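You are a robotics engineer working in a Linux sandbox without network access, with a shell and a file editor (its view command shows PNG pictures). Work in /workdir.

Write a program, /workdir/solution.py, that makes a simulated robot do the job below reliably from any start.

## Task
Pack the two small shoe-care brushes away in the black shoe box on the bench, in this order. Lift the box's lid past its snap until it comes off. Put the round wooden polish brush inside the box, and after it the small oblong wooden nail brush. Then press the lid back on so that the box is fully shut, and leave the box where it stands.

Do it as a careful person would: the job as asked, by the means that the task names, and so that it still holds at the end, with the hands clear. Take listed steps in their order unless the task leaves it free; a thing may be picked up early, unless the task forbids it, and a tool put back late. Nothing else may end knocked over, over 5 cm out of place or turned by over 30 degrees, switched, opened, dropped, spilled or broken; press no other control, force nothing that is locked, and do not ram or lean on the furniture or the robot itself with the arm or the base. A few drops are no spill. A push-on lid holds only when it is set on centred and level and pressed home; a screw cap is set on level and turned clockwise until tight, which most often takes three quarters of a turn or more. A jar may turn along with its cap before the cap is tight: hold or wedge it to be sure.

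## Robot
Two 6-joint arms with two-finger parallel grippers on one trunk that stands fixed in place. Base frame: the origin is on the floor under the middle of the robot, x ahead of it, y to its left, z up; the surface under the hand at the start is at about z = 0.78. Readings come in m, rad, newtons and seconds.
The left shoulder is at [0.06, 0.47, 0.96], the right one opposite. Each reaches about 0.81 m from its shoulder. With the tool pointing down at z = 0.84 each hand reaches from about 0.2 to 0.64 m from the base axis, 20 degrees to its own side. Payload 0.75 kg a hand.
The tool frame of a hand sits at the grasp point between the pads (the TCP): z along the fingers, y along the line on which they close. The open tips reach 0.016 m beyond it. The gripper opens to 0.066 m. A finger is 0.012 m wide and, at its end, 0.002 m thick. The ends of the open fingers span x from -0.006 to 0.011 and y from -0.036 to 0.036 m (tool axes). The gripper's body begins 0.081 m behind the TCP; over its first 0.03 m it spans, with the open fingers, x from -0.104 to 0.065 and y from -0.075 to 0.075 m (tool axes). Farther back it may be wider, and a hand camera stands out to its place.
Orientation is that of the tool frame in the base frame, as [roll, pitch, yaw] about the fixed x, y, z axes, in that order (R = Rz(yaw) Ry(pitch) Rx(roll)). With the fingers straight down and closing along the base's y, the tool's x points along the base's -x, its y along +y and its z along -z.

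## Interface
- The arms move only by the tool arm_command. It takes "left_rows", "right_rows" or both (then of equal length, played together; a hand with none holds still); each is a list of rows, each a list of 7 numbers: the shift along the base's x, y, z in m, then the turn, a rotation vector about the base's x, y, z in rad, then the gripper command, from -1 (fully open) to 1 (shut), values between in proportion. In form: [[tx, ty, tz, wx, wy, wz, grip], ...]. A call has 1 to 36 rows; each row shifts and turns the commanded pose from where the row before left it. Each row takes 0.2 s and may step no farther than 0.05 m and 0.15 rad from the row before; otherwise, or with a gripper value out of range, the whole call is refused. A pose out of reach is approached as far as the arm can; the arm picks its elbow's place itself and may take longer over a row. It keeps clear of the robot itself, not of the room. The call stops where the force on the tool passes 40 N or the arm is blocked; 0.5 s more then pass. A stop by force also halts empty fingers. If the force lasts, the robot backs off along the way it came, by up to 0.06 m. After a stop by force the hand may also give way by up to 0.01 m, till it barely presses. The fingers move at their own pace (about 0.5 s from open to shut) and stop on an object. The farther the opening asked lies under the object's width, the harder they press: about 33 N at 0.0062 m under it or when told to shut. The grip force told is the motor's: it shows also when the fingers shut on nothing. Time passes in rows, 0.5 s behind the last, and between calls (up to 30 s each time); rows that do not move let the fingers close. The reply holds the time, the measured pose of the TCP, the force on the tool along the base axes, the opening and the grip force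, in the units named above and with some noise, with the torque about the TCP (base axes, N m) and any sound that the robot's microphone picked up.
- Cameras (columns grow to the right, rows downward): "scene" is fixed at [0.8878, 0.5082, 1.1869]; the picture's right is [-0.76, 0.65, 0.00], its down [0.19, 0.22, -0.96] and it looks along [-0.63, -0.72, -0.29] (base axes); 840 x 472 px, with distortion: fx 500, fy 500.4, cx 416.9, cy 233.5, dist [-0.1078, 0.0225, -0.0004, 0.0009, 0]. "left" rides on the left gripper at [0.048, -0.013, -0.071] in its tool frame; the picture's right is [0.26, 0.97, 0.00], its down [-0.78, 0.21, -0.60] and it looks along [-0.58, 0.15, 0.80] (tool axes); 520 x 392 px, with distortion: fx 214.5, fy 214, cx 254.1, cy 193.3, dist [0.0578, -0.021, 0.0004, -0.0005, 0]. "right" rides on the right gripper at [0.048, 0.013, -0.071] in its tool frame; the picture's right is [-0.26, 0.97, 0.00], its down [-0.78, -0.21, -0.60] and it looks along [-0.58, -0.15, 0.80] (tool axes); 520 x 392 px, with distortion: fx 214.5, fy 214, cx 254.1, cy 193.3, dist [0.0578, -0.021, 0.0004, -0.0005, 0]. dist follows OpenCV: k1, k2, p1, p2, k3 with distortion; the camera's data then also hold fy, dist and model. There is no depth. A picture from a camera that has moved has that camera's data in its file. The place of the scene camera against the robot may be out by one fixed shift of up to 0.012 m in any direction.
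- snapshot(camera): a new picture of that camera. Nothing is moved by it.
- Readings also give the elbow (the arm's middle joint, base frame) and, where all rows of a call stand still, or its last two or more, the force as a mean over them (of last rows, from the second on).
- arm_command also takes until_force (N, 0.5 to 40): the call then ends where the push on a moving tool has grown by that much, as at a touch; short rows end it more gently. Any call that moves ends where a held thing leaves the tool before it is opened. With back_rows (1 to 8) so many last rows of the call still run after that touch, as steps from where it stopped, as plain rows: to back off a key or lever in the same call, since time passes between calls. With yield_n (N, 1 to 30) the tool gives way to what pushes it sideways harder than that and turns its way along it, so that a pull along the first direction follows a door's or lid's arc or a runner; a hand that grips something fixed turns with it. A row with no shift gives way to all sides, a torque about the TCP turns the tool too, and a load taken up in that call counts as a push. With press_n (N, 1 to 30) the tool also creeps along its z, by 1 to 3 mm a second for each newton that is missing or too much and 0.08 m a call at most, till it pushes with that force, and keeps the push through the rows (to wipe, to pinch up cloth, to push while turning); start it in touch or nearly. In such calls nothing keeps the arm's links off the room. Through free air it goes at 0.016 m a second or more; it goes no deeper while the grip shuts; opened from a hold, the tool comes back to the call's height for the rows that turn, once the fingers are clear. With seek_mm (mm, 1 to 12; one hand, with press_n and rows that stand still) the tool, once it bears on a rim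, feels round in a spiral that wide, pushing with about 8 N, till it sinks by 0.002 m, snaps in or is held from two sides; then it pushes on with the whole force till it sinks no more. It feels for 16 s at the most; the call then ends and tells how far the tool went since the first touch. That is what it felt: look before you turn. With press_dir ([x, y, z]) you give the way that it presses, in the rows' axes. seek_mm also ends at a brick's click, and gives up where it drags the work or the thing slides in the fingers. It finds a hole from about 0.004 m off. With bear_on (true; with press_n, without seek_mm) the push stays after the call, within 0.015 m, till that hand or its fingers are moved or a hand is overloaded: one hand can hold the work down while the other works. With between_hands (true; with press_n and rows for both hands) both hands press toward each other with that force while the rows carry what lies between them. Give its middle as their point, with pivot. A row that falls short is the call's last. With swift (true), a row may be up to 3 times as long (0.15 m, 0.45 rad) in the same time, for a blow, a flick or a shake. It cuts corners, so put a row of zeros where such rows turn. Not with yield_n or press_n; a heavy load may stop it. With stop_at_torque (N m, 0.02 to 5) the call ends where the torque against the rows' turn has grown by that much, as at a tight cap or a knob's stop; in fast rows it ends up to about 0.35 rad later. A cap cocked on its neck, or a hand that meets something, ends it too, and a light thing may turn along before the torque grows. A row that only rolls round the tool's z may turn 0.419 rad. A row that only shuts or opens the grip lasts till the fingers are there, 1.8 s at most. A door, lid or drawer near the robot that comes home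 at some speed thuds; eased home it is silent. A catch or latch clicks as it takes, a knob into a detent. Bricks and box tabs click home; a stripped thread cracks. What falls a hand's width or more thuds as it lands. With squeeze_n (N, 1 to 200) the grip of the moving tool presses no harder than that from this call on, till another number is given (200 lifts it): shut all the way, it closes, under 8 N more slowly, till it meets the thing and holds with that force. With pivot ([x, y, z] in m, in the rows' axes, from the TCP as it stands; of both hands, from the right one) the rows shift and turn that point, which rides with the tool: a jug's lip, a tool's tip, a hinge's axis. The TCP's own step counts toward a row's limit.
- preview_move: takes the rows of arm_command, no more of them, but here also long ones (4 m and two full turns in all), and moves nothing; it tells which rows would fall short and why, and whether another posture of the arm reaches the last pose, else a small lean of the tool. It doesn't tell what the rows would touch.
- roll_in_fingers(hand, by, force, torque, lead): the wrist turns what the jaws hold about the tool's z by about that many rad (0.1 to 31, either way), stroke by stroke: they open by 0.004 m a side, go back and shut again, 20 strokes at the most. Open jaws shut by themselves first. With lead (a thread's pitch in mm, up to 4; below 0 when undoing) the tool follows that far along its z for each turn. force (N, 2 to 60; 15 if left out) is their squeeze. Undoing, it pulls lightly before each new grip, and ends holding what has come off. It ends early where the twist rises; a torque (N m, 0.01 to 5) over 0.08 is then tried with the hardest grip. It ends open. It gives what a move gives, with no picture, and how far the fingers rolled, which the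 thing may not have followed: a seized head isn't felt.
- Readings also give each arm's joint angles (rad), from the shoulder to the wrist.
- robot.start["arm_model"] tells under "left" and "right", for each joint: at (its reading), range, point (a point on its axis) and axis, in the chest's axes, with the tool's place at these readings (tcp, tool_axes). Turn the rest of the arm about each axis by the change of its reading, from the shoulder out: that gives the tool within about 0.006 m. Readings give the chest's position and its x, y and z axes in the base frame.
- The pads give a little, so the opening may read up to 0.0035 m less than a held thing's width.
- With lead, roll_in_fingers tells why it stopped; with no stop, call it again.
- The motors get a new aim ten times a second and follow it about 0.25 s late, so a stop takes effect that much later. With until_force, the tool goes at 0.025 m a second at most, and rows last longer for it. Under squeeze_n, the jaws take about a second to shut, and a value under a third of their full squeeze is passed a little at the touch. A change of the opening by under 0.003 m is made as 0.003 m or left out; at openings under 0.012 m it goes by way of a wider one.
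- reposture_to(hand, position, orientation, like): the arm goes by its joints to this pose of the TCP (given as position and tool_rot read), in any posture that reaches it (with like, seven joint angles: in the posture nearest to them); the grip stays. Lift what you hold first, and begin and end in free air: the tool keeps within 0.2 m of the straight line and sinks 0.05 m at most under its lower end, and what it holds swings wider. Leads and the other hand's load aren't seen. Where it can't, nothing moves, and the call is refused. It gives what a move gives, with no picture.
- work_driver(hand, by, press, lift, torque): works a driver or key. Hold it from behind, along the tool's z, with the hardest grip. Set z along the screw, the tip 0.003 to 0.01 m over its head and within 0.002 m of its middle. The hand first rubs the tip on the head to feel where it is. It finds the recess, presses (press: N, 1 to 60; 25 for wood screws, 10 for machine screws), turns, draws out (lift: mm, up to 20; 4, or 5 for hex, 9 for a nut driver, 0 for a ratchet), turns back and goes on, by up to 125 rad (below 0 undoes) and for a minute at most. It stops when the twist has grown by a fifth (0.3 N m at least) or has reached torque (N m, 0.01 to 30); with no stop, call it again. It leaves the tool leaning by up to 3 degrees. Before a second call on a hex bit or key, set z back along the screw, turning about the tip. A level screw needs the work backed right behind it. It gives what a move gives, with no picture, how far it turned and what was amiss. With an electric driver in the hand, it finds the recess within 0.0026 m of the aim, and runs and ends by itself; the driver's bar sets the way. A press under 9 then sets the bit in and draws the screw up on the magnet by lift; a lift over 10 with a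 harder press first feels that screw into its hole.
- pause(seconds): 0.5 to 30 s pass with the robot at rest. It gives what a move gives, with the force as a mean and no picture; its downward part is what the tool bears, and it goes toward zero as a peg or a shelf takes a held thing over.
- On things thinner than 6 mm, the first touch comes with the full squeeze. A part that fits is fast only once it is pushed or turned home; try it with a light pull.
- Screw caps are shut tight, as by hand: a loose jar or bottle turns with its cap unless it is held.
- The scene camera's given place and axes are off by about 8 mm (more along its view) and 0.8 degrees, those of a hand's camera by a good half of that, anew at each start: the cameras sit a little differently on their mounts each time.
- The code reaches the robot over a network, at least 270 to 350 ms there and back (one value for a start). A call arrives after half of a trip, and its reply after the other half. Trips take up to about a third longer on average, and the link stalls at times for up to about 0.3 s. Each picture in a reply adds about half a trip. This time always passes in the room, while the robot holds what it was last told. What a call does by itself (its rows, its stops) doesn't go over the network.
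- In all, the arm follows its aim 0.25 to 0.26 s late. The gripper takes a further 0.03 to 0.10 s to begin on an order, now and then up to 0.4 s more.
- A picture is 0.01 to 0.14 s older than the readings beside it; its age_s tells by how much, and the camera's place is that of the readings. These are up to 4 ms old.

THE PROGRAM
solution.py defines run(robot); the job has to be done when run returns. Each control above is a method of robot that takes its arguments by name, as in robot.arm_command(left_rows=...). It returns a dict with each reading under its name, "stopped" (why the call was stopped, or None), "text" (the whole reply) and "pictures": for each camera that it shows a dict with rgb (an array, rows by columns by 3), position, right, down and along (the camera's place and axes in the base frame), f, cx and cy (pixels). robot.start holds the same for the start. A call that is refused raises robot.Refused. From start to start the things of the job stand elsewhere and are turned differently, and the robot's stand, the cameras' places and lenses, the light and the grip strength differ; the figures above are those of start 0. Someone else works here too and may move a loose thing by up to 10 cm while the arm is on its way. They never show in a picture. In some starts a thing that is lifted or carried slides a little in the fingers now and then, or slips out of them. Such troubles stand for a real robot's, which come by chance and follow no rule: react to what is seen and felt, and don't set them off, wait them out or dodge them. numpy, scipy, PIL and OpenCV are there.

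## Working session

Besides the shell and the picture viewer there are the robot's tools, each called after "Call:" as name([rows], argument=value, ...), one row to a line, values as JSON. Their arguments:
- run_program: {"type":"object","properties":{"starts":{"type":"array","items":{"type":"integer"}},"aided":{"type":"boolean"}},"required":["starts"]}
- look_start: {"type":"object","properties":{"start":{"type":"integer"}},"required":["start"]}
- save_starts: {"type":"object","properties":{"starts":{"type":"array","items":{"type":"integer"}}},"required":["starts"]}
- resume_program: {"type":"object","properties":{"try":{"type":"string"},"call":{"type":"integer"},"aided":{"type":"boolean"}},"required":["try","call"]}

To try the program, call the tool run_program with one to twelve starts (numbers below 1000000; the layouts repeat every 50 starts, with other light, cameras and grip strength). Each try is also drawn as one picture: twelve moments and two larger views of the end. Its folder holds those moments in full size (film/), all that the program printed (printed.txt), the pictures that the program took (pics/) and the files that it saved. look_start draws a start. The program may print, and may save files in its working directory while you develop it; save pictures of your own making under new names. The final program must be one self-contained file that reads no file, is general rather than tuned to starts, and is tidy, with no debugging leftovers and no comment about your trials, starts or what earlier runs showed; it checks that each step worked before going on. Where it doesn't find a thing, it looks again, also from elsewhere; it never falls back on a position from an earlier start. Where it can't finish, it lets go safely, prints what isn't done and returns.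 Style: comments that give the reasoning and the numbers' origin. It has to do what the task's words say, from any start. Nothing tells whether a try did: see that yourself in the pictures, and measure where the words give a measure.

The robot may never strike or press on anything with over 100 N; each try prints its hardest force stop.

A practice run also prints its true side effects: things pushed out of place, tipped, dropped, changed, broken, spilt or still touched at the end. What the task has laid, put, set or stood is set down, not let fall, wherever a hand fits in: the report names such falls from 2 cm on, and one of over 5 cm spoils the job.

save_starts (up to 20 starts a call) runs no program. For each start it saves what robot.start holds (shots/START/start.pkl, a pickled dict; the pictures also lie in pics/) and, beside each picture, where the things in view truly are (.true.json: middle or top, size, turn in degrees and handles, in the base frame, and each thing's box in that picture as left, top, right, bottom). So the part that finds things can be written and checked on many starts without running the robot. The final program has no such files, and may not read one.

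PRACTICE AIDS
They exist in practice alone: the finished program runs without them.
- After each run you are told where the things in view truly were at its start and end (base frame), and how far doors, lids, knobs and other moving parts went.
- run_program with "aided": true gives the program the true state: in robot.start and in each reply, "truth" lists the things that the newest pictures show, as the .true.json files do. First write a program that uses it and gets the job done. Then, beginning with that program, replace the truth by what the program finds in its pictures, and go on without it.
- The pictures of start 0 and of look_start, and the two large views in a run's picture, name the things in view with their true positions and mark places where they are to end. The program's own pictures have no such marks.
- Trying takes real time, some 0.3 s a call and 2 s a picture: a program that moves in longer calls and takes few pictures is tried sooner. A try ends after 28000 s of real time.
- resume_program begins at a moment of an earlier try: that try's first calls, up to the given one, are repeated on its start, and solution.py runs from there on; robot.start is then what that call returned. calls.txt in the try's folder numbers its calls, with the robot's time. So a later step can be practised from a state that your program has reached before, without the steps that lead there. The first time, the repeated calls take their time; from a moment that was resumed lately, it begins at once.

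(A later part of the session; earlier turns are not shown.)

```bash
cd /workdir; cat src/c_view.py src/d_things.py
```

```text
# ---------------------------------------------------------------- pictures

def camera_frame(picture):
    axes = np.array([picture["right"], picture["down"], picture["along"]]).T
    return Pose(picture["position"], exp(log(axes)))


def colour_gains(picture):
    """Factors for red, green and blue that take out a camera's cast and give it a usual brightness.

    Seen from above the bench, the less red half of a picture is colourless: fingers, box, floor, wall.
    """
    rgb = cv2.blur(picture["rgb"].astype(np.float32), (5, 5)).reshape(-1, 3)
    redness = rgb[:, 0] / (rgb[:, 2] + 1)
    grey = rgb[redness < np.median(redness)].mean(0)
    return grey.mean() / grey * 90 / rgb.mean()


class View:
    """A picture, taken by a camera (x right, y down, z along) that is mounted on a frame."""

    def __init__(self, picture, pose, mount=Pose()):
        self.pose, self.mount = pose, mount
        self.K = np.array([[picture["f"], 0, picture["cx"]],
                           [0, picture.get("fy", picture["f"]), picture["cy"]], [0, 0, 1]], float)
        self.dist = np.array(picture.get("dist", np.zeros(5)), float)
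        self.rgb = cv2.GaussianBlur(picture["rgb"].astype(np.float32), (0, 0), 0.8) * picture.get("gains", 1)
        self.full_red = picture.get("full_red", 255) * picture.get("gains", [1])[0]
        self.free = np.ones(self.rgb.shape[:2], np.uint8)      # 0 where the fingers are
        # Bench and card are brown, 30 levels or more redder than blue even in shadow, and the
        # room's walls are bright; the box and the fingers are colourless and dark.
        red, green, blue = np.moveaxis(self.rgb, -1, 0)
        self.brown = np.clip((red - blue - 8) / (0.15 * red + 35), 0, 1)
        self.light = (self.brown + np.clip((self.rgb.max(-1) - 30) / 160, 0, 1)) / 2
        self.hue = (green - blue) / np.maximum(red - blue, 1)      # 0 is red, 1 yellow

    @property
    def camera(self):
        return self.pose * self.mount

    def pixels(self, points):
        x, y, z = np.moveaxis(self.camera.inverse().at(points), -1, 0)
        x, y = x / np.maximum(z, 1e-3), y / np.maximum(z, 1e-3)
        k1, k2, p1, p2, k3 = self.dist
        r2 = np.minimum(x * x + y * y, 2.6)     # past the picture's corners the polynomial folds back
        k = 1 + r2 * (k1 + r2 * (k2 + r2 * k3))
        dx, dy = np.clip(x, -2, 2), np.clip(y, -2, 2)
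        bent = np.stack([x * k + 2 * p1 * dx * dy + p2 * (r2 + 2 * dx * dx),
                         y * k + p1 * (r2 + 2 * dy * dy) + 2 * p2 * dx * dy], -1)
        return np.clip(bent * np.diag(self.K)[:2] + self.K[:2, 2], -3000, 3000)

    def on_level(self, pixels, z):
        """The points at height z that these pixels show."""
        flat = cv2.undistortPoints(np.array(pixels, float).reshape(-1, 1, 2), self.K, self.dist)[:, 0]
        rays = np.c_[flat, np.ones(len(flat))] @ self.camera.R.T
        return self.camera.p + rays * (z - self.camera.p[2]) / np.minimum(rays[:, 2:], -0.05)

    def sample(self, image, points):
        """Values of an image at an array of points, and where they are in free view."""
        u, v = np.moveaxis(self.pixels(points).astype(np.float32), -1, 0)
        seen = cv2.remap(self.free, u, v, cv2.INTER_NEAREST, borderValue=0) > 0
        return cv2.remap(image, u, v, cv2.INTER_LINEAR, borderMode=cv2.BORDER_REPLICATE), seen

    def mask(self, corners, margin):
        """The pixels that a block with these corners takes up, with a margin of pixels round it."""
        points = np.concatenate([np.linspace(*corners[[a, b]], 12) for a, b, *_ in EDGES])
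        ahead = (points - self.camera.p) @ self.camera.R[:, 2] > 0.004
        mask = np.zeros_like(self.free)
        if ahead.any():
            hull = cv2.convexHull(self.pixels(points[ahead]).astype(np.int32))
            cv2.fillConvexPoly(mask, hull, 1)
            cv2.polylines(mask, [hull], True, 1, 2 * margin)
        return mask

    def cover(self, corners, margin):
        self.free &= 1 - self.mask(corners, margin)


# Corner 4i+2j+k of a block lies on side i, j, k of its three axes; face 2a+s is side s of axis a.
SIDES = np.array([[i >> 2 & 1, i >> 1 & 1, i & 1] for i in range(8)])
FACES = [np.flatnonzero(SIDES[:, face // 2] == face % 2) for face in range(6)]
EDGES = [(*np.intersect1d(FACES[f], FACES[g]), f, g) for f in range(6) for g in range(f // 2 * 2 + 2, 6)]
BOTTOM, TOP = 4, 5
NOTHING, BLACK, CARD = range(3)


class Block:
    """A black convex body with six flat faces. All edges but the bottom ones are rounded by `radius`.

    A hollow one is open at the top, where it shows its inside of plain card.
    """

    def __init__(self, corners, radius=0.0, hollow=False):
        self.corners, self.radius, self.hollow = np.array(corners), radius, hollow
        self.middle = self.corners.mean(0)
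        a, b, c, d = self.corners[FACES].transpose(1, 0, 2)
        normals = units(np.cross(d - a, c - b))
        self.normals = normals * np.sign(dots(normals, a - self.middle))[:, None]
        self.levels = dots(self.normals, a)

    def met(self, points, eye):
        """What the lines of sight meet of the block on their way to these points."""
        rate = (points - eye) @ self.normals.T
        at = (self.levels - eye @ self.normals.T) / np.where(np.abs(rate) < 1e-9, 1e-9, rate)
        entries = np.where(rate < 0, at, 0)
        hit = entries.max(-1) < np.where(rate >= 0, at, 1).min(-1).clip(None, 1)
        return np.where(hit, np.where(self.hollow & (entries.argmax(-1) == TOP), CARD, BLACK), NOTHING)

    def outline(self, eye, spacing):
        """Points of the outline seen from `eye`, about `spacing` rad apart, and their way out."""
        facing = self.normals @ eye > self.levels
        points, outs = [np.zeros((0, 3))], [np.zeros((0, 3))]
        for a, b, f, g in EDGES:
            # Over the near rim the way out of the black leads into the opening.
            near_rim = self.hollow and g == TOP and facing[f] and facing[g]
            if facing[f] != facing[g] or near_rim:
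                a, b = self.corners[[a, b]]
                line = np.linspace(a, b, 100)
                angle = np.cumsum(np.linalg.norm(np.diff(units(line - eye), axis=0), axis=1))
                line = line[np.searchsorted(angle, np.arange(spacing / 2, angle[-1] - spacing / 4, spacing))]
                out = units(np.cross(b - a, line - eye))
                out *= np.sign(out @ (self.normals[g] + self.normals[f] * (-1 if near_rim else 1)))[:, None]
                rounding = self.radius * (BOTTOM not in (f, g))
                points.append(line + rounding * (out - self.normals[f] - self.normals[g]))
                outs.append(out)
        return np.concatenate(points), np.concatenate(outs)


def cuboid(size, middle=(0, 0, 0)):
    return (SIDES - 0.5) * size + middle


class Thing:
    """Blocks that are fixed in one frame, each given as the arguments of `Block`.

    A glossy thing mirrors the bench, and may look as brown as the bench does in shadow.
    """

    def __init__(self, pose, *parts, glossy=False):
        self.pose, self.parts, self.glossy = pose, parts, glossy

    def blocks(self):
        return [Block(self.pose.at(corners), *rest) for corners, *rest in self.parts]


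def outlines(view, things):
    """The outline points that show: their things, the points, their ways out, and if matt black is inside."""
    eye, focal = view.camera.p, view.K[0, 0]
    blocks = [(k, block) for k, thing in enumerate(things) for block in thing.blocks()]
    found = []
    for k, block in blocks:
        points, outs = block.outline(eye, 6 / focal)
        inside, outside = (eye + 50 * (units(points - eye) + outs * pixels / focal) for pixels in (-6, 2.5))
        shows = np.ones(len(points), bool)
        for _, other in blocks:
            if other is not block:
                shows &= (other.met(points, eye) == NOTHING) & (other.met(outside, eye) != BLACK)
        matt = (block.met(inside, eye) == BLACK) & (not things[k].glossy)
        found.append((np.full(shows.sum(), k), points[shows], outs[shows], matt[shows]))
    return map(np.concatenate, zip(*found))


def edge_strengths(view, points, steps, matt, reach):
    """Search across an outline, `reach` steps of a pixel to either side, for dark-to-light edges.

    Returns the edge's strength at each offset, whether the point itself is in free view, and
    whether brown shows there where the thing has to be black.
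    """
    if not len(points):
        return np.zeros((0, 2 * reach + 1)), *np.zeros((2, 0), bool)
    offsets = np.arange(-reach - 6, reach + 4)[:, None]
    values, seen = view.sample(np.dstack([view.light, view.hue, view.brown]), points[:, None] + offsets * steps[:, None])
    means = np.moveaxis(values[:, :-2] + values[:, 1:-1] + values[:, 2:], -1, 0) / 3
    (light_in, hue_in, brown_in), (light_out, hue_out, brown_out) = means[..., 3:-4], means[..., 7:]
    # The black faces stay under 0.15 in brown; the bench has 0.3 or more even in their shadow.
    colourless = np.clip((0.4 - means[2, :, :-7]) / 0.25, 0, 1)
    black = (light_out - light_in) * np.clip(2 - 3 * light_in, 0, 1)
    # Where the open box shows its inside, yellow card meets the redder bench: 0.2 less in hue.
    card = np.minimum(1.5 * (hue_in - hue_out), 0.4) * (np.minimum(brown_in, brown_out) > 0.4)
    seen = seen[:, 1:-8] & seen[:, 9:]
    strength = np.where(matt[:, None], black * colourless, np.maximum(black, card)) * seen
    return strength.clip(0), seen[:, reach], seen[:, reach] & matt & (colourless[:, reach] == 0)


def best_shift(rates, strengths, state, reach, random):
    """The change of state that puts most of the outline on edges.

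    Far from the answer the nearest edge is often the wrong one, so many states are tried at
    once, narrowing in on the best. Only changes that move the outline visibly are tried.
    """
    _, sizes, ways = np.linalg.svd(rates / np.sqrt(len(rates)), full_matrices=False)
    ways = ways[:max(1, np.sum(sizes > 0.5))]
    mean = np.zeros(len(ways))
    root = np.diag(np.minimum(1.3, 0.45 * reach / sizes[:len(ways)]))
    for width in reach * np.array([0.16, 0.12, 0.09, 0.07, 0.05]):
        soft = cv2.dilate(strengths.clip(0, 0.3).astype(np.float32), np.ones((1, int(width) | 1)))
        soft = np.pad(gaussian_filter1d(soft, width / 2, axis=1), ((0, 0), (1, 1)))
        tries = mean + random.standard_normal((2000, len(ways))) @ root
        at = np.rint(tries @ ways @ rates.T).astype(int).clip(-reach - 1, reach + 1) + reach + 1
        total = tries @ ways + state
        best = tries[np.argsort(0.1 * dots(total, total) - soft[np.arange(len(rates)), at].sum(1))[:80]]
        mean = best.mean(0)
        root = 1.2 * np.linalg.cholesky(np.atleast_2d(np.cov(best.T)) + 1e-6 * np.eye(len(ways))).T
    return mean @ ways


Fit = namedtuple("Fit", "state covariance hits shares")


def fit_outlines(views, things, movers):
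    """Shift and turn views and things until the outlines lie on the pictures' edges.

    `movers` gives for each view or thing that may move a matrix that makes its shift and turn
    out of a common state, whose parts are expected to be 0 +- 1. The result holds for each
    thing the number of outline points on an edge, less two for each that the picture belies,
    and their share of those in free view.
    """
    starts = {mover: mover.pose for mover in movers}
    size = len(next(iter(movers.values())).T)
    state, information = np.zeros(size), np.eye(size)
    random = np.random.default_rng(0)
    for reach in (50, 20, 6, 3, 3):
        searches = []
        for view in views:
            owners, points, outs, matt = outlines(view, things)
            pixel = np.linalg.norm(points - view.camera.p, axis=1, keepdims=True) / view.K[0, 0]
            rates = np.zeros((len(points), size))
            for mover, matrix in movers.items():
                sign = np.array([mover is thing for thing in things])[owners, None] - 1.0 * (mover is view)
                rates += np.c_[outs, np.cross(points - mover.pose.p, outs)] @ matrix * sign / pixel
            searches.append((owners, rates, *edge_strengths(view, points, outs * pixel, matt, reach)))
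        owners, rates, strengths, seen, wrong = map(np.concatenate, zip(*searches))
        useful = strengths.max(1) > 0.05
        if useful.sum() < 3:
            return Fit(state, np.eye(size), *np.zeros((2, len(things))))
        if reach > 10:
            step = best_shift(rates[useful], strengths[useful], state, reach, random)
        else:
            at = strengths.argmax(1).clip(1, 2 * reach - 1)
            before, peak, after = (strengths[np.arange(len(at)), at + k] for k in (-1, 0, 1))
            offset = at - reach + (before - after) / np.minimum(2 * (before + after - 2 * peak), -1e-3)
            found = (peak > 0.1) & (peak >= before) & (peak >= after)
            step = np.zeros(size)
            for _ in range(5):
                # Neighbouring points share their errors, so each counts as 2 pixels uncertain.
                weight = found / (1 + ((offset - rates @ step) * 3 / reach) ** 2) / 2 ** 2
                information = (rates.T * weight) @ rates + np.eye(size)
                step = np.linalg.solve(information, (rates.T * weight) @ offset - state)
        state = state + step
        for mover, matrix in movers.items():
            mover.pose = starts[mover].plus(matrix @ state)
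    on_edge = found & (np.abs(offset - rates @ step) < 1.5)
    hits, in_view = (np.bincount(owners, counts, len(things)) for counts in (on_edge - 2.0 * wrong, seen | on_edge))
    return Fit(state, np.linalg.inv(information), hits.clip(0), hits.clip(0) / in_view.clip(1))


# ---------------------------------------------------------------- what the things look like

BENCH = 0.78
BOX = np.array([0.191, 0.311, 0.116])       # across, along, high
LID = np.array([0.199, 0.319, 0.036])
SKIRT = 0.033                               # how far the lid goes down over the rim
SHUT = Pose([0, 0, 0.102])                  # middle of the shut lid over the box's foot
BOX_PART = (cuboid(BOX, [0, 0, BOX[2] / 2]), 0.0, True)
LID_PART = (cuboid(LID), 0.004)


def over_box(box, points, margin=0.0):
    return np.all(np.abs(box.inverse().at(points))[..., :2] < BOX[:2] / 2 + margin, -1)


def lid_part(pose):
    return pose.at(LID_PART[0]), LID_PART[1]


def astride(shift):
    """The lid slid to the right on the box: its left end stands on the long walls, its top rests
    on the right wall, and its long skirts hang down on either side and guide it."""
    R = turn(X, np.degrees(np.arcsin(SKIRT / (LID[1] / 2 - shift + BOX[1] / 2))))
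    return Pose([0, LID[1] / 2 - shift, BOX[2]] - R @ [0, LID[1] / 2, -LID[2] / 2], R)


def shift_of(lid):
    """How far the lid's left end lies to the right of its place on the shut box."""
    return LID[1] / 2 - lid.at([0, LID[1] / 2, -LID[2] / 2])[1]


def ends_down(lid):
    """Whether the lid's right and its left end hang down round the box, or stand on its rim."""
    return lid.at(LID_PART[0])[::2, 2].reshape(2, 2).max(0) < BOX[2] - SKIRT / 2


# Sections through a finger, fitted to its outline in the hand cameras: z, then the range of
# x, then the range of y beyond half the opening (tool axes).
FINGER = [(0.016, -0.0002, 0.0092, 0.0, 0.002), (-0.02, -0.0126, 0.0166, 0.0033, 0.0172),
          (-0.065, -0.027, 0.030, 0.005, 0.034)]


def finger_parts(opening, piece):
    sections = FINGER[piece:piece + 2]
    return [(np.array([[sections[k][1 + i], side * (opening / 2 + sections[k][3 + j]), sections[k][0]]
                       for i, j, k in SIDES]), 0.0) for side in (-1, 1)]


def span(x, y, z):
    return np.array([[x[i], y[j], z[k]] for i, j, k in SIDES])


# The hand behind the fingers (tool axes): rail, camera, housing, wrist.
HAND = [span((-0.025, 0.025), (-0.075, 0.075), (-0.076, -0.095)),
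        span((0.025, 0.065), (-0.026, 0.026), (-0.069, -0.09)),
        span((-0.106, -0.05), (-0.03, 0.03), (-0.083, -0.11)),
        span((-0.03, 0.03), (-0.03, 0.03), (-0.095, -0.16))]
BRUSH_IN_HAND = span((-0.05, 0.055), (-0.02, 0.02), (-0.005, 0.05))
```

```bash
cd /workdir; cat src/e_brush.py src/f_plan.py
```

```text
# ---------------------------------------------------------------- finding the brushes

def rings(profile, stretch=(0.0, 0.0)):
    """Points on rings (height, radius), each pulled apart by `stretch` into a rounded oblong."""
    angles = (np.arange(16) + 0.5) * np.pi / 8
    ways = np.c_[np.cos(angles), np.sin(angles)]
    return np.concatenate([np.c_[ways * radius + np.sign(ways) * stretch, np.full(16, z)] for z, radius in profile])


class Brush:
    """A brush: convex pieces of wood, its bristles, its long axis, and the ways it can rest.

    Each way is given as a tilt, the points at which it can then be gripped, its width there, and
    the turn (degrees) after which it looks the same again.
    """

    def __init__(self, name, wood, bristles, axis, ways):
        self.name, self.wood, self.bristles, self.axis = name, wood, bristles, axis
        self.points = np.concatenate([*wood, bristles])
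        self.middle = np.array([0, 0, self.points[:, 2].max() / 2])
        self.rests = [Rest(Pose(-R @ self.middle * [1, 1, 0] - Z * (self.points @ R[2]).min(), R), *rest)
                      for R, *rest in ways]
        # For trying its fit among other things: some of its points, and more along its sides.
        self.probes = np.r_[self.points[::3], self.points[::7] * [0.35, 1, 1]]


Rest = namedtuple("Rest", "pose grips width period")
ROUND = Brush("round polish brush",
              [rings([(0.019, 0.022), (0.027, 0.022), (0.032, 0.0115)]),
               rings([(0.036, 0.0115), (0.052, 0.0165), (0.061, 0.011)])],
              rings([(0.0, 0.020), (0.019, 0.019)]), Z,
              [(np.eye(3), [(0, 0, 0.049)], 0.033, 1), (turn(Y, 95), [(0.003, 0, 0.022)], 0.044, 360)])
NAIL = Brush("nail brush",
             [rings([(0.016, 0.009), (0.019, 0.010), (0.031, 0.010), (0.034, 0.007)], (0.0375, 0.008))],
             rings([(0.0, 0.005), (0.015, 0.005)], (0.034, 0.008)), X,
             [(turn(X, roll), [(x, 0, z) for x in (0, -0.014, 0.014, -0.024, 0.024, -0.031, 0.031)], 0.036, period)
              for roll, z, period in ((0, 0.021, 180), (77, 0.017, 360), (180, 0.022, 180))])
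# What a brush is matched as: its kind, how it rests, and its heading in steps of 20 degrees.
SHAPES = [(brush, rest, yaw) for brush in (ROUND, NAIL) for rest in brush.rests for yaw in range(0, rest.period, 20)]
UPRIGHT = [shape for shape in SHAPES if shape[1] is shape[0].rests[0]]
GRAIN = 0.002       # m a pixel in a close-up


class Find(namedtuple("Find", "score brush rest yaw spot")):
    """A match at a spot on the bench. Brushes in full view score 0.65 to 1.2; shadows and shoes stay under 0.6."""

    @property
    def pose(self):
        return Pose(self.spot, turn(Z, self.yaw)) * self.rest.pose

    @property
    def middle(self):
        return self.pose.at(self.brush.middle)

    def visible(self, view):
        return view.sample(view.brown, self.pose.at(self.brush.points)[None])[1].mean()


def silhouette(view, brush, pose):
    """Masks of the brush's wood and of its bristles, as far as the wood leaves them in view."""
    wood, bristles = np.zeros((2, *view.free.shape), np.uint8)
    pieces = [(piece, 1) for piece in brush.wood] + [(brush.bristles, 0)]
    # From the far piece to the near one, so that each covers what lies behind it.
    for piece, is_wood in sorted(pieces, key=lambda it: -np.linalg.norm(pose.at(it[0].mean(0)) - view.camera.p)):
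        corners = cv2.convexHull(np.rint(view.pixels(pose.at(piece)) * 16).astype(np.int32))
        cv2.fillConvexPoly(wood, corners, is_wood, shift=4)
        cv2.fillConvexPoly(bristles, corners, 1 - is_wood, shift=4)
    return wood, bristles


def close_up(view, point, half):
    """What the camera would show if aimed at the point: GRAIN m a pixel there, `half` pixels each way."""
    camera = Pose(view.camera.p, tool_axes(point - view.camera.p, view.camera.R[:, 1]))
    f = np.linalg.norm(point - camera.p) / GRAIN
    v, u = np.mgrid[-half:half + 1, -half:half + 1] / f
    rgb, seen = view.sample(view.rgb, camera.at(np.dstack([u, v, np.ones_like(u)])))
    close = View(dict(rgb=rgb, f=f, cx=half, cy=half, full_red=view.full_red), camera)
    close.free = seen.astype(np.uint8)
    return close


def slopes(image):
    """Gradients as complex numbers. Squared, they are the same whichever side of an edge is lighter."""
    return (cv2.Sobel(image, cv2.CV_32F, 1, 0) + 1j * cv2.Sobel(image, cv2.CV_32F, 0, 1)) / 8


def cues(view, in_box):
    """Maps of edges (two), of what is neither wood nor ground, of wood's tint, and of bristles."""
    red, green, blue = np.moveaxis(view.rgb, -1, 0)
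    light, saturation = np.log(red + green + 20), 1 - blue / (red + 5)
    # Wood whose red is overexposed comes out pale, and of any hue.
    glaring = red > 0.94 * view.full_red
    brown = np.clip((red - blue - 6) / np.where(glaring, 15, 0.15 * red + 8) - 0.6, 0, 1)
    ground = (brown == 1) & (view.free > 0)
    if ground.sum() < 300:
        return np.zeros((5, *red.shape), np.float32)
    # The brushes' wood is yellower than the bench, and redder than the card, by about 0.08 in hue.
    off = (view.hue - np.median(view.hue[ground])) * (-1 if in_box else 1)
    foreign = np.maximum(1 - brown, np.clip(np.abs(off) / 0.1 - 2.5, 0, 1) * ~glaring)
    tint = np.clip(off / 0.06, 0, 1) * (1 - foreign)
    dark = np.clip((np.median(light[ground]) - light - 0.45) / 0.6, 0, 1)
    # Less their blurred copy, the pictures lose the soft edges of shadows. Each slope is given
    # in units of what the bench's grain makes.
    edges = [slopes(image - 0.8 * cv2.GaussianBlur(image, (0, 0), 3)) * gain
             for image, gain in ((light, 80), (view.hue, 200 * brown), (saturation, 200))]
    edge = sum(e * e for e in edges) / (sum(np.abs(e) ** 2 for e in edges) + 1)
    return np.float32([edge.real, edge.imag, foreign, tint, 2 * np.maximum(dark, foreign) - 1]) * view.free


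def template(view, find):
    """Weights for the maps of `cues` where a brush would show, and their upper left corner."""
    masks = silhouette(view, find.brush, find.pose)
    x, y, width, height = cv2.boundingRect(masks[0] | masks[1])
    x, y = max(x - 5, 0), max(y - 5, 0)
    wood, bristles = (cv2.GaussianBlur(np.float32(mask[y:y + height + 10, x:x + width + 10]), (0, 0), 0.8)
                      for mask in masks)
    own = wood + bristles
    around = cv2.dilate(own, np.ones((9, 9))) - cv2.dilate(own, np.ones((3, 3)))
    outer, inner = slopes(own), slopes(bristles)
    edge = np.where(np.abs(outer) > np.abs(inner), outer, inner) ** 2
    edge, bristles = edge / np.abs(edge).sum(), bristles / (bristles.sum() + 0.1 * wood.sum())
    wood, around = wood / wood.sum(), around / around.sum()
    # The outline counts most, since it is the same in any light.
    return np.float32([edge.real, edge.imag, -0.4 * (wood + around), 0.35 * (wood - around),
                       0.15 * (bristles - bristles.sum() * wood)]), x, y


def match(view, in_box, spot, shapes, reach):
    """The shape that fits best within `reach` m of the spot, as measured across the line of sight."""
    reach = int(reach / GRAIN)
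    view = close_up(view, spot + 0.02 * Z, reach + 33)
    maps, finds = cues(view, in_box), []
    for shape in shapes:
        find = Find(0, *shape, spot)
        weights, x, y = template(view, find)
        left, top = max(x - reach, 0), max(y - reach, 0)
        window = maps[:, top:y + weights.shape[1] + reach, left:x + weights.shape[2] + reach]
        scores = sum(cv2.matchTemplate(*pair, cv2.TM_CCORR) for pair in zip(window, weights))
        _, score, _, (u, v) = cv2.minMaxLoc(scores)
        found = view.on_level(view.pixels(find.middle) + [u + left - x, v + top - y], find.middle[2])
        # A brush stands on its bristles unless another pose fits clearly better.
        finds.append(Find(score - 0.15 * (find.rest is not find.brush.rests[0]), *shape, spot + found[0] - find.middle))
    return max(finds, key=lambda find: find.score)


def follow(view, in_box, find, reach):
    """Match a brush anew near where it was found, ever more finely."""
    for step in (8, 3, 1.5):
        find = match(view, in_box, find.spot, [(find.brush, find.rest, find.yaw + k * step) for k in (0, -1, 1)], reach)
        reach = 0.008
    return find


def find_brushes(view, in_box, allowed):
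    """Search the view tile by tile for brushes, at the points for which `allowed` holds."""
    view = copy.copy(view)
    pixels = np.mgrid[20:view.free.shape[1]:48, 28:view.free.shape[0]:48].reshape(2, -1).T
    ground = cv2.dilate(view.free & (view.brown > 0.5), np.ones((21, 21)))[pixels[:, 1], pixels[:, 0]]
    points = view.on_level(pixels[ground > 0], BENCH + 0.02)
    ranges = np.linalg.norm(points - view.camera.p, axis=1)
    tiles = [k for k, point in enumerate(points) if ranges[k] < 0.6 and allowed(point, 0.04)]
    rough, finds = {}, []
    for _ in range(4 if tiles else 0):
        # Half a tile is 0.12 rad wide. A toppled brush still looks enough like an upright one.
        rough = {k: rough.get(k) or match(view, in_box, points[k] - 0.02 * Z, UPRIGHT, 0.12 * ranges[k]) for k in tiles}
        find = max(rough.values(), key=lambda find: find.score)
        if find.score < 0.35:
            break
        find = follow(view, in_box, match(view, in_box, find.spot, SHAPES, 0.03), 0.008)
        if find.score > 0.55 and allowed(find.middle, 0):
            finds.append(find)
        view.free = view.free & ~cv2.dilate(np.maximum(*silhouette(view, find.brush, find.pose)), np.ones((5, 5)))
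        rough = {k: other for k, other in rough.items() if apart(other.spot, find.spot) > 0.08}
    return finds


# ---------------------------------------------------------------- where to grip and to set down

PAD = np.array([0.004, 0, 0.007])           # the part of the finger pads that grips a brush
WALL = 0.003                                # thickness of the box's walls and floor


def hand_points(opening):
    """Points about 0.01 m apart on the edges of the hand."""
    blocks = HAND + [part[0] for piece in (0, 1) for part in finger_parts(opening, piece)]
    lines = [np.linspace(*corners[[a, b]], int(np.linalg.norm(corners[a] - corners[b]) / 0.01) + 2)
             for corners in blocks for a, b, *_ in EDGES]
    return np.unique(np.concatenate(lines), axis=0)


class Ground:
    """A height map of the bench with the box and its lid, and posts (x, y, radius, top) for the rest.

    All round the box the ground is `around` high.
    """
    CELL = 0.002
    CORNER = np.array([0.0, -0.5])

    def __init__(self, box, lid, posts, around=0.0):
        self.box, self.grown = box, {}
        xy = np.moveaxis(np.mgrid[:450, :550], 0, -1) * self.CELL + self.CORNER
        beyond = (np.abs((xy - box.p[:2]) @ box.R[:2, :2]) - BOX[:2] / 2).max(-1)
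        self.heights = np.where(beyond > 0, around, np.where(beyond < -WALL, WALL, BOX[2])).astype(np.float32)
        corners = (box * lid).at(LID_PART[0])
        outline = cv2.convexHull(np.rint((corners[:, :2] - self.CORNER) / self.CELL)[:, ::-1].astype(np.int32))
        cv2.fillConvexPoly(self.heights, outline, corners[:, 2].max() - BENCH)
        for x, y, radius, top in posts:
            i, j = np.rint(([x, y] - self.CORNER) / self.CELL).astype(int)
            post = cv2.circle(np.zeros_like(self.heights), (j, i), int(radius / self.CELL), top - BENCH, -1)
            self.heights = np.maximum(self.heights, post)

    def lowest(self, points, spots, margin):
        """How low a body can come straight down over each spot, keeping `margin` to the sides.

        `points` (..., 3) are the body's, from its origin; `spots` (..., 2) are for that origin.
        """
        if margin not in self.grown:
            disc = cv2.getStructuringElement(cv2.MORPH_ELLIPSE, (2 * round(margin / self.CELL) + 1,) * 2)
            self.grown[margin] = BENCH + cv2.dilate(self.heights + (self.heights > 0.02) * margin / 2, disc)
        cells = np.rint((points[..., :2] + spots[..., None, :] - self.CORNER) / self.CELL).astype(int)
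        i, j = np.moveaxis(cells.clip(0, np.array(self.heights.shape) - 1), -1, 0)
        return (self.grown[margin][i, j] - points[..., 2]).max(-1)


def clutter(view, find):
    """Posts for what is not bench round a brush. None of it is taken to be higher than a shoe."""
    points = np.mgrid[-0.1:0.101:0.01, -0.1:0.101:0.01, 0:1].reshape(3, -1).T + find.spot
    own = cv2.dilate(np.maximum(*silhouette(view, find.brush, find.pose)), np.ones((21, 21)))
    brown, seen = view.sample(np.maximum(cv2.blur(view.brown, (5, 5)), own), points[None])
    return [(x, y, 0.006, BENCH + 0.1) for x, y, _ in points[(seen & (brown < 0.15))[0]]]


def posts_for(brush, pose):
    """Posts that cover a brush."""
    points = pose.at(brush.points)
    spine = pose.at(brush.middle + np.outer([-0.03, 0, 0.03], brush.axis))
    return [(x, y, 0.022, points[:, 2].max()) for x, y in np.unique(spine[:, :2].round(3), axis=0)]


def leaning(yaw, forward, sideways):
    """Tool axes for fingers that point down but for a lean about the tool's y and x (degrees)."""
    return Rotation.from_euler("ZYX", np.stack([yaw, forward + 180, sideways], -1), degrees=True).as_matrix()


def reaches(arm, p, R, reach=REACH - 0.004):
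    """Whether the hand gets there, with its roll clear of the stop: half a turn from its camera facing the arm."""
    facing = dots(units((p - arm.shoulder)[..., :2]), units(R[..., :2, 0]))
    return (arm.stretch(p, R) < reach) & (facing < 0.85) & (arm.bend(p, R) > 0.3)


def turned_by(R, points):
    return np.swapaxes(R @ points.T, -1, -2)


class Places:
    """Hand poses in the box's open half, each as low as the hand fits.

    The left arm barely reaches into a box that stands to the right. It has to lean, and its
    camera then comes down on the rim, so a few degrees decide how low a brush can be let go.
    """
    # A place is x and y in the box's frame, and the three angles of `leaning`.
    GRID = np.mgrid[-0.06:0.061:0.01, 0.03:0.131:0.01, 0:360:15, -40:41:10, -20:21:10].reshape(5, -1).T
    STEPS = np.array([0.01, 0.01, 15, 10, 10])

    def __init__(self, arm, ground, opening):
        self.arm, self.ground, self.points = arm, ground, hand_points(opening)
        rated = np.concatenate([self.rate(part) for part in np.array_split(self.GRID, 100)])
        rated, random = rated[np.argsort(rated[:, 5:].sum(1))[:3000]], np.random.default_rng(0)
        # Each of the lowest places is bettered on its own, so that they stay as varied as they are.
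        for _ in range(12):
            tries = self.rate(rated[:, :5] + 0.3 * self.STEPS * random.standard_normal((len(rated), 5)))
            rated = np.where(tries[:, 5:].sum(1, keepdims=True) < rated[:, 5:].sum(1, keepdims=True), tries, rated)
        self.varied = rated
        # For each spot of the grid, how low the hand still gets once a brush stands there.
        spots = np.unique(self.GRID[:, :2], axis=0)
        free = np.linalg.norm(spots[:, None] - rated[:, :2], axis=-1) > 0.065
        left_over = np.where(free, rated[:, 5], 1).min(1)
        self.loss = NearestNDInterpolator(spots, left_over - left_over.min())

    def frames(self, places):
        return self.ground.box.at(places[:, :2] @ [X, Y] + 0.07 * Z), leaning(*places[:, 2:5].T)

    def rate(self, places):
        """The places, each with its lowest height (2 m if out of reach) and a charge (m) for awkwardness."""
        spots, R = self.frames(places)
        near = reaches(self.arm, spots, R)
        points = turned_by(R[near], self.points)
        tight, roomy = np.full((2, len(places)), 2.0)
        tight[near], roomy[near] = (self.ground.lowest(points, spots[near, :2], margin) for margin in (0.006, 0.012))
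        heights = np.where(roomy < tight + 0.006, roomy, tight)
        charges = (0.006 * (heights < roomy) + np.abs(places[:, 3:5]) @ [0.0001, 0.0002]
                   + 0.15 * (self.arm.stretch(spots, R) - EASY_REACH).clip(0))
        return np.c_[places, heights, charges]

    def costs(self, rated, brush, held):
        """Costs and hand heights for setting down a brush that lies at `held` in the tool frame.

        The cost is how far its middle sinks when let go, plus the charges.
        """
        spots, R = self.frames(rated)
        points = turned_by(R, held.at(brush.probes))
        heights = np.maximum(rated[:, 5], self.ground.lowest(points, spots[:, :2], 0.008))
        middles = R @ held.at(brush.middle)
        fall = (heights + middles[:, 2] - (BENCH + WALL + brush.middle[2])).clip(0)
        tilt = np.degrees(np.arccos(np.clip((R @ held.R[:, 2])[:, 2], -1, 1)))
        # A fall weighs the more the longer it is. The round brush topples when it lands aslant.
        costs = fall + 800 * fall ** 3 + rated[:, 6] + np.minimum(tilt, 45) * (0.0008 if brush is ROUND else 0.00005)
        if brush is ROUND:
            # The flatter nail brush, which comes next, has more need of a low hand.
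            costs += 2.5 * self.loss(rated[:, :2])
        return costs, heights

    def best(self, brush, held):
        """The best hand pose, found by scattering ever closer round the best so far."""
        rated, random = self.varied, np.random.default_rng(0)
        for spread in (0.5, 0.4, 0.3, 0.2, 0.1):
            rated = rated[np.argsort(self.costs(rated, brush, held)[0])[:50]]
            tries = np.repeat(rated[:, :5], 30, 0) + spread * self.STEPS * random.standard_normal((1500, 5))
            rated = np.r_[rated, self.rate(tries)]
        costs, heights = self.costs(rated, brush, held)
        k = costs.argmin()
        spots, R = self.frames(rated)
        return Pose([*spots[k, :2], heights[k]], R[k])


def hovering(grip, back):
    """A pose on the way down to a grip. Drawn back along its fingers, the hand keeps the brush in view."""
    return grip.shifted(0.02 * Z - back * grip.R[:, 2])


def best_grip(arm, find, ground, places, failed):
    """The hand pose that grips a brush clear of everything and lets it be set down best."""
    axis = find.pose.R @ find.brush.axis
    heading = np.degrees(np.arctan2(axis[1], axis[0]))
    yaws = range(0, 360, 20) if abs(axis[2]) > 0.9 else (heading, heading + 180)
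    points, options = hand_points(min(find.rest.width + 0.024, FULL_OPENING)), []
    for grip, forward, sideways in itertools.product(find.rest.grips, range(-50, 31, 10), (-20, -12, 0, 12, 20)):
        setting_down = None
        for yaw in yaws:
            R = leaning(yaw, forward, sideways)
            hand = Pose(find.pose.at(grip) - R @ PAD, R)
            if not reaches(arm, hand.p, R):
                continue
            way = np.array([hand.p, hovering(hand, 0.025).p, hovering(hand, 0.055).p])
            margins = [m for m in (0.004, 0.01, 0.02) if all(ground.lowest(points @ R.T, way[:, :2], m) < way[:, 2])]
            if not margins:
                continue
            if setting_down is None or len(yaws) == 2:
                setting_down = places.costs(places.varied, find.brush, hand.inverse() * find.pose)[0].min()
            off_middle = apart(find.pose.at(grip), find.spot)
            # The farthest leans bring the camera or a finger close to the bench: they are for far brushes only.
            lean = 0.0001 * abs(forward) + 0.0005 * abs(sideways) + 0.04 * (forward < -40) + 0.04 * (abs(sideways) > 12)
            options.append((setting_down + lean + 25 * off_middle ** 2
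                            + 0.6 * (0.02 - max(margins)) + 0.4 * max(arm.stretch(hand.p, R) - 0.57, 0)
                            + 0.001 * np.linalg.norm(log(R @ arm.pose.R.T))
                            + 0.02 * sum(distance(hand, other) < 0.04 for other in failed), hand))
    return min(options, key=lambda option: option[0])[1] if options else None
```

```bash
cd /workdir; cat src/g_eyes.py; cat dev/wrap.py; cat dev/mk.sh
```

```text
# ---------------------------------------------------------------- keeping track by the hand cameras

Shot = namedtuple("Shot", "arm picture reading J opening other")


class Sight(namedtuple("Sight", "box lid offsets covariance hits shares surprise")):
    """The box and the lid as fitted to some shots; hits and shares are for the two in turn.

    The lid's pose is in the right hand's frame while that holds it, else in the box's frame.
    """

    def fits(self, k, hits):
        # A wrong fit covers under half of an outline. But the box's foot may be lost in its own
        # shadow, so less will do for a box that is found within three deviations of its place.
        return self.hits[k] >= hits and self.shares[k] > (0.3 if k == 0 and self.surprise < 3 else 0.55)

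    @property
    def merit(self):
        return np.dot(self.hits, self.shares)


class Eyes:
    """Where the box and the hands truly are: a Kalman filter fed with the box's outline.

    Its state is the error of each joint's reading (left, right) and the box's x, y and yaw.
    """

    def __init__(self, body):
        self.body = body
        pictures = body.robot.start["pictures"]
        self.given = {arm: arm.reading.inverse() * camera_frame(pictures[arm.side]) for arm in body.arms}
        self.gains = {arm: colour_gains(pictures[arm.side]) for arm in body.arms}
        self.mounts, self.mounted = dict(self.given), set()
        self.slots = dict(zip(body.arms, (slice(0, 6), slice(6, 12))))
        self.last_q = {arm: arm.q for arm in body.arms}
        self.box, self.lid = None, SHUT
        # Joint errors of 1.5 degrees make up the hands' stated error of 2 to 6 degrees.
        self.covariance = np.diag(np.r_[np.full(12, np.radians(1.5)), 0.03, 0.03, 0.2] ** 2)

    def shoot(self, arm, picture=None):
        if picture is None:
            reply = self.body.robot.snapshot(camera=arm.side)
            self.body.listen(reply)
            picture = reply["pictures"][arm.side]
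        # Play and sag make the joints' errors wander as the posture changes.
        wander = min(0.002 + 0.02 * np.abs(arm.q - self.last_q[arm]).max(), 0.012)
        self.covariance[self.slots[arm], self.slots[arm]] += wander ** 2 * np.eye(6)
        self.last_q[arm] = arm.q
        other = next(other for other in self.body.arms if other is not arm)
        return Shot(arm, dict(picture, gains=self.gains[arm]), camera_frame(picture) * self.given[arm].inverse(),
                    arm.J, arm.opening, (other.pose, other.opening))

    def box_may_have_moved(self, shift, yaw):
        self.covariance[12:, 12:] += np.diag([shift, shift, yaw]) ** 2

    def view(self, shot):
        view = View(shot.picture, shot.reading.plus(shot.J @ shot.arm.offset), self.mounts[shot.arm])
        other_pose, other_opening = shot.other
        for piece in (0, 1):
            for corners, _ in finger_parts(shot.opening, piece):
                view.cover(view.pose.at(corners), 3)
            for corners, _ in finger_parts(other_opening, piece):
                view.cover(other_pose.at(corners), 6)
        for corners in HAND:
            view.cover(other_pose.at(corners), 6)
        if shot.arm is self.body.left and shot.arm.load:
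            view.cover(view.pose.at(BRUSH_IN_HAND), 3)
        return view

    def viewpoint(self, arm, spot, tried=()):
        """The hand pose, well above everything and away from those tried, that best sees round a spot."""
        view = View(self.body.robot.start["pictures"][arm.side], Pose(), self.mounts[arm])
        for corners, _ in finger_parts(FULL_OPENING, 0) + finger_parts(FULL_OPENING, 1):
            view.cover(corners, 1)
        view.free = cv2.erode(view.free, np.ones((31, 31)), borderValue=0)
        random = np.random.default_rng(0)
        R = leaning(*random.uniform([0, -45, -30], [360, 45, 30], (20000, 3)).T)
        p = spot * [1, 1, 0] + random.uniform([-0.18, -0.18, 0.975], [0.12, 0.18, 1.05], (20000, 3))
        near = reaches(arm, p, R, max(EASY_REACH, np.percentile(arm.stretch(p, R), 1)))
        p, R = p[near], R[near]
        eyes = p + R @ view.mount.p
        points = spot + random.standard_normal((60, 3)) * [0.03, 0.03, 0.01]
        inside = over_box(self.box, spot)
        points = points[over_box(self.box, points) == inside]
        box, lid = Thing(self.box, BOX_PART, lid_part(self.lid)).blocks()
        seen = (view.sample(view.brown, (points - p[:, None]) @ R)[1] & (lid.met(points, eyes[:, None]) == NOTHING)
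                & (box.met(points, eyes[:, None]) == (CARD if inside else NOTHING)))
        turns = Rotation.from_matrix(R @ arm.pose.R.T).magnitude()
        score = seen.mean(1) - 1.5 * np.linalg.norm(eyes - spot, axis=1) - 0.04 * turns
        for pose in tried:
            score -= 0.5 * (np.linalg.norm(eyes - pose.at(view.mount.p), axis=1) < 0.06)
        return Pose(p[score.argmax()], R[score.argmax()])

    def fit_mount(self, shots):
        """Find a camera's true place on its hand from where it sees the open finger tips."""
        arm = shots[0].arm
        views = [View(shot.picture, self.given[arm]) for shot in shots]
        fingers = Thing(Pose(), *finger_parts(shots[0].opening, 0), glossy=True)
        # The stated errors: some 4 mm, more along the view, and half a degree.
        root = np.kron(np.eye(2), self.given[arm].R) * [0.004, 0.004, 0.007, 0.007, 0.007, 0.007]
        fit = fit_outlines(views, [fingers], dict.fromkeys(views, root))
        # A third of the model's outline lies across the fingers, and dark things hide more.
        if fit.shares[0] > 0.35:
            self.mounts[arm] = views[0].camera
            self.mounted.add(arm)

    def sight(self, shots, box=None, lid=None, loose=False):
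        """Fit the box to the shots, without believing the result yet.

        The lid is fitted apart from the box if it is held, or if a guess `lid` is given. Unless
        it is taken to be `loose`, it only moves as far as the fingers or the box's walls let it.
        """
        right, box = self.body.right, box or self.box
        root = np.pad(np.linalg.cholesky(self.covariance), ((0, 0), (0, 6)))
        views = [self.view(shot) for shot in shots]
        movers = {view: shot.J @ root[self.slots[shot.arm]] for view, shot in zip(views, shots)}
        things = [Thing(box, BOX_PART, *([] if lid or right.load else [lid_part(self.lid)]))]
        movers[things[0]] = np.eye(6)[:, [0, 1, 5]] @ root[12:]
        own = np.eye(21)[15:]
        if right.load:
            things.append(Thing(right.pose, lid_part(right.load)))
            # A lid that slides in the pinch droops and swings, but it cannot roll.
            play = np.diag([0.003, 0.006, 0.003, 0.1, 0.015, 0.06] if loose else [0.001, 0.004, 0.001, 0.015, 0.01, 0.005])
            movers[things[1]] = play @ own + right.J @ root[self.slots[right]]
        elif lid:
            things.append(Thing(box * lid, LID_PART))
            play = np.diag([0.012, 0.015, 0.012, 0.07, 0.07, 0.05] if loose else [0.001] * 3 + [0.005] * 3)
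            if not loose and lid is not SHUT:
                play[:, 1] = (box * astride(shift_of(lid) + 0.015)).minus(box * lid)
            movers[things[1]] = play @ own + movers[things[0]]
        fit = fit_outlines(views, things, movers)
        offsets = {arm: arm.offset + (root @ fit.state)[slot] for arm, slot in self.slots.items()}
        if right.load:
            lid = right.reading.plus(right.J @ offsets[right]).inverse() * things[1].pose * right.load
        elif lid:
            lid = things[0].pose.inverse() * things[1].pose
        return Sight(things[0].pose, lid, offsets, root @ fit.covariance @ root.T, fit.hits, fit.shares,
                     np.linalg.norm(fit.state[:15]))

    def believe(self, sight):
        self.box, self.covariance = sight.box, sight.covariance
        for arm, offset in sight.offsets.items():
            arm.offset = offset

    def look(self, shots):
        """Take over a sight in which the box's outline fits, and return it; else return None."""
        sight = self.sight(shots)
        if not sight.fits(0, 10):
            return None
        self.believe(sight)
        return sight

    def look_for_lid(self, shots, guided, loose):
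        """Like `look`, with the lid fitted from each guess; from the loose ones only in doubt.

        A loose fit can bend toward wrong edges, so it has to be far better to be believed.
        """
        def best(guesses, loose):
            return max((self.sight(shots, lid=guess, loose=loose) for guess in guesses), key=lambda it: it.merit)

        sight = best(guided, False)
        if sight.shares[1] < 0.55:
            other = best(loose, True)
            if other.fits(1, 25) and other.merit > 1.4 * sight.merit:
                sight = other
        if not sight.fits(0, 10) or sight.hits[1] < 25 or sight.shares[1] < 0.4:
            return None
        self.believe(sight)
        return sight

    def find_box(self, shots):
        """Fit the box afresh at each place where it may be, and believe the best fit if it is good."""
        self.covariance[12:], self.covariance[:, 12:] = 0, 0
        self.box_may_have_moved(0.02, 0.12)
        best = max((self.sight(shots, guess) for guess in self.guess_box(shots)), key=lambda sight: sight.merit)
        if best.hits[0] < 35 or best.shares[0] < 0.7:
            return False
        self.believe(best)
        return True

    def guess_box(self, shots):
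        """Places for the box, from where on the whole bench the lid may be: colourless, with brown round it."""
        x, y, yaw = np.mgrid[0.3:0.75:0.015, -0.45:0.45:0.015, -90:90:10].reshape(3, -1)
        inside = np.mgrid[-0.8:0.81:0.8, -0.84:0.85:0.42].reshape(2, -1).T * LID[:2] / 2
        sides = np.array([(1, 0)] * 5 + [(-1, 0)] * 5 + [(0, 1)] * 3 + [(0, -1)] * 3)
        along = np.r_[np.tile(np.linspace(-0.8, 0.8, 5), 2), np.tile([-0.7, 0, 0.7], 2)]
        outside = sides * (LID[:2] / 2 + 0.025) + np.abs(sides[:, ::-1]) * along[:, None] * LID[:2] / 2

        def turned(flat):
            return (flat @ [1, 1j]) * np.exp(1j * np.radians(yaw))[:, None]

        def placed(flat, z):
            spots = turned(flat) + (x + 1j * y)[:, None]
            return np.stack(np.broadcast_arrays(spots.real, spots.imag, z), -1)

        score = np.zeros(len(x))
        for view in map(self.view, shots):
            # Before a side that faces the camera the bench shows at its foot, else behind its top.
            to_eye = view.camera.p[:2] @ [1, 1j] - (x + 1j * y)[:, None] - turned(outside)
            z = np.where((to_eye * turned(sides).conj()).real > 0, BENCH, BENCH + BOX[2])
            for points, sign in ((placed(inside, BENCH + BOX[2]), -1), (placed(outside, z), 1)):
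                for k in range(0, len(x), 20000):
                    brown, seen = view.sample(view.brown, points[k:k + 20000])
                    # A point that disagrees tells more than one that agrees.
                    score[k:k + 20000] += np.sum(seen * (np.minimum(sign * (brown - 0.5), 0.4) * 2.5 - 0.4), 1)
        guesses = []
        for _ in range(6):
            k = score.argmax()
            guesses.append(Pose([x[k], y[k], BENCH], turn(Z, yaw[k])) * Pose(-self.lid.p * [1, 1, 0]))
            score[(np.hypot(x - x[k], y - y[k]) < 0.04) & (np.abs(yaw - yaw[k]) < 25)] = -np.inf
        return guesses


# ======== practice-only logging (not part of the final program)
import pickle, traceback, builtins, os, sys
_run, _fit, _find, _sight, _Job, _play = run, fit_outlines, find_brushes, Eyes.sight, Job, Body.play
_log = open('log.txt', 'w'); _S = dict(n=0, truth={}, job=None, rec=[], img=0, t=0)
np.set_printoptions(precision=3, suppress=True, linewidth=220)
def _w(*a): builtins.print(*a, file=_log, flush=True)
_ALL = ('box lid', 'shoe box', 'round polish brush', 'nail brush'); _last = {}
def _tr(names=('box lid', 'shoe box'), changed=False):
    T = _S['truth']; o = ''
    for n in names:
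        if n in T:
            t = T[n]; x = ' %s[%.0f %.0f %.0f y%.0f t%.0f %.0f-%.0f]' % (n.split()[-1 if 'box' in n else 0], *(1000 * np.array(t['centre'])), t['yaw'], t['tilt'], *(1000 * np.array(t['foot_top_z'])))
            if not changed or _last.get(n) != x: o += x
            if changed: _last[n] = x
    return o
def _arms(arms):
    return ' '.join('%s%s F%s o%.1f/%.0f' % (a.side[0].upper(), np.round(a.pose.p * 1000).astype(int), np.round(a.force).astype(int), a.opening * 1000, a.grip_force) for a in arms)
def _where():
    f = sys._getframe(2); names = []
    while f:
        if isinstance(f.f_locals.get('self'), _Job) and f.f_code.co_name not in ('work', 'insist', '<lambda>', '<genexpr>'): names.append(f.f_code.co_name)
        f = f.f_back
    return '<'.join(names[:2])
def print(*a):
    _w('#%d' % _S['n'], '!!', *a); builtins.print('#%d' % _S['n'], str(a[0])[:110])
def _p(self, commands, *a, **k):
    try: return _play(self, commands, *a, **k)
    finally: _w('#%d' % _S['n'], '%.0fs' % _S['t'], _where(), _arms(commands), '|', _tr(_ALL, True))
Body.play = _p
_move = Body.move
def _m(self, goals, *a, **k):
    _move(self, goals, *a, **k)
    if k.get('touching'):
        for arm, g in goals.items():
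            d = (g[-1] if isinstance(g, list) else g).minus(arm.pose); _w('#%d' % _S['n'], '   miss', np.round(d[:3] * 1000).astype(int), np.round(np.degrees(d[3:]), 1))
Body.move = _m
class _Robot:
    def __init__(s, r): s._r = r; s.start = r.start; s.Refused = r.Refused; s._note(r.start)
    def _note(s, r):
        for t in r.get('truth') or []: _S['truth'][t['name']] = t
        _S['t'] = r.get('time', _S['t'])
        x = [l for l in r['text'].split('\n') if l and not l.startswith(('left_', 'right_', 'chest', 'time', 'It is shown', 'left joints', 'right joints', 'stops so far'))]
        if x and _S['n'] and 'time' in r: _w('#%d' % _S['n'], '>>', [l[:200] for l in x])
    def __getattr__(s, name):
        def call(**k):
            r = getattr(s._r, name)(**k); _S['n'] += 1; s._note(r); return r
        return call
def _save(im, tag):
    _S['img'] += 1; name = '%03d_%d_%s' % (_S['n'], _S['img'], tag)
    cv2.putText(im, name, (4, 14), 0, 0.5, (0, 255, 255), 1); cv2.imwrite('v' + name + '.jpg', im, [1, 88])
def _bgr(v): return np.ascontiguousarray((255 * (v.rgb[..., ::-1].clip(0, 255) / 255.) ** .65).astype(np.uint8))
def fit_outlines(views, things, movers):
    f = _fit(views, things, movers); _S['last'] = (views, things)
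    if len(things[0].parts) == 2 and things[0].parts[0][0][:, 2].max() < .05: _w('#%d' % _S['n'], '   mount', f.hits, np.round(f.shares, 2), np.round(f.state, 1))
    return f
def overlay(v, things):
    im = _bgr(v); own, P, O, matt = outlines(v, things)
    S, free, wrong = edge_strengths(v, P, O * np.linalg.norm(P - v.camera.p, axis=1, keepdims=True) / v.K[0, 0], matt, 3)
    for u, st, fr, ow, wr in zip(v.pixels(P), S, free, own, wrong):
        if fr: cv2.circle(im, (int(u[0] * 4), int(u[1] * 4)), 10 if wr else 5, ((255, 255, 0) if ow else (0, 255, 0)) if st[2:5].max() > .1 and abs(st.argmax() - 3) < 2 else ((255, 0, 255) if ow else (0, 0, 255)), -1, cv2.LINE_AA, 2)
    return im
def _s(self, shots, *a, **k):
    if _S.get('shots') is not shots:
        _S['id'] = 0
        _S['rec'].append(dict(n=_S['n'], shots=[s._replace(arm=s.arm.side)._asdict() for s in shots], a=a, k=k, box=self.box, lid=self.lid, cov=self.covariance.copy(), loads={m.side: m.load for m in self.body.arms},
                          offsets={m.side: m.offset for m in self.body.arms}, mounts={m.side: p for m, p in self.mounts.items()}, truth=dict(_S['truth']), arms={m.side: (m.reading, m.J) for m in self.body.arms}))
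        _S['best'] = -1
    _S['shots'] = shots
    s = _sight(self, shots, *a, **k); views, things = _S['last']
    if s.merit <= _S['best']: return s
    _S['best'] = s.merit
    o = 'box %s y%.1f' % (np.round(s.box.p[:2] * 1000), np.degrees(log(s.box.R)[2]))
    if s.lid is not None:
        h = self.body.right; lid = h.reading.plus(h.J @ s.offsets[h]) * s.lid if h.load else s.box * s.lid; rel = (s.box * SHUT).inverse() * lid
        o += ' lid/seat %s %s' % (np.round(rel.p * 1000), np.round(np.degrees(log(rel.R)), 1))
    for sh in shots[-2:]:
        d = sh.J @ (s.offsets[sh.arm] - sh.arm.offset); o += ' d%s %s %.1f' % (sh.arm.side[0], np.round(d[:3] * 1000), np.degrees(np.linalg.norm(d[3:])))
    _w('#%d' % _S['n'], '   sight', s.hits.astype(int), np.round(s.shares, 2), 's%.1f' % s.surprise, o, '|', _tr(_ALL, True))
    for v, sh in list(zip(views, shots))[-2:]:
        _save(overlay(v, things), sh.arm.side)
    return s
Eyes.sight = _s
def _note(view, F, tag):
    im = _bgr(view); o = ''
    for f in F:
        for m, c in zip(silhouette(view, f.brush, f.pose), ((0, 255, 0), (255, 0, 255))): cv2.drawContours(im, cv2.findContours(m.copy(), 0, 1)[0], -1, c, 1)
        o += ' %s%d %s y%.0f s%.2f v%.2f' % (f.brush.name[:4], [r is f.rest for r in f.brush.rests].index(True), np.round(f.spot * 1000), f.yaw, f.score, f.visible(view))
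    _w('#%d' % _S['n'], '   brushes' + tag, o); _save(im, 'brush')
def find_brushes(view, *a, **k):
    F = _find(view, *a, **k); _note(view, F, ''); return F
_follow = follow
def follow(view, in_box, find, reach):
    f = _follow(view, in_box, find, reach)
    if reach > 0.01: _note(view, [f], '~')
    return f
_best = Places.best
def _b(self, brush, held):
    p = _best(self, brush, held); b = p * held
    _w('#%d' % _S['n'], '   place hand', np.round(p.p * 1000), 'brush', np.round(b.at(brush.middle) * 1000), 'tilt %.0f' % np.degrees(np.arccos(b.R[2, 2])), 'stretch %.3f' % self.arm.stretch(p.p, p.R)); return p
Places.best = _b
class Job(_Job):
    def __init__(self, robot):
        super().__init__(robot); _S['job'] = self
    def pack(self, brush):
        if UPTO != 'lid': super().pack(brush)
def _plain(x):
    if isinstance(x, Pose): return ('Pose', x.p, x.R)
    if isinstance(x, dict): return {k: _plain(v) for k, v in x.items()}
    if isinstance(x, (list, tuple)): return [_plain(v) for v in x]
    return x
def run(robot):
    try: _run(_Robot(robot))
    except Exception:
        _w(traceback.format_exc()); builtins.print('CRASH', traceback.format_exc()[-300:])
    _w('end', _tr(_ALL))
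    if KEEP: pickle.dump(_plain(_S['rec']), open('rec.pkl', 'wb'))
KEEP = True
UPTO = None
#!/bin/sh
cd /workdir && cat src/*.py dev/wrap.py "$@" > solution.py && python3 -m py_compile solution.py && wc -l solution.py
```

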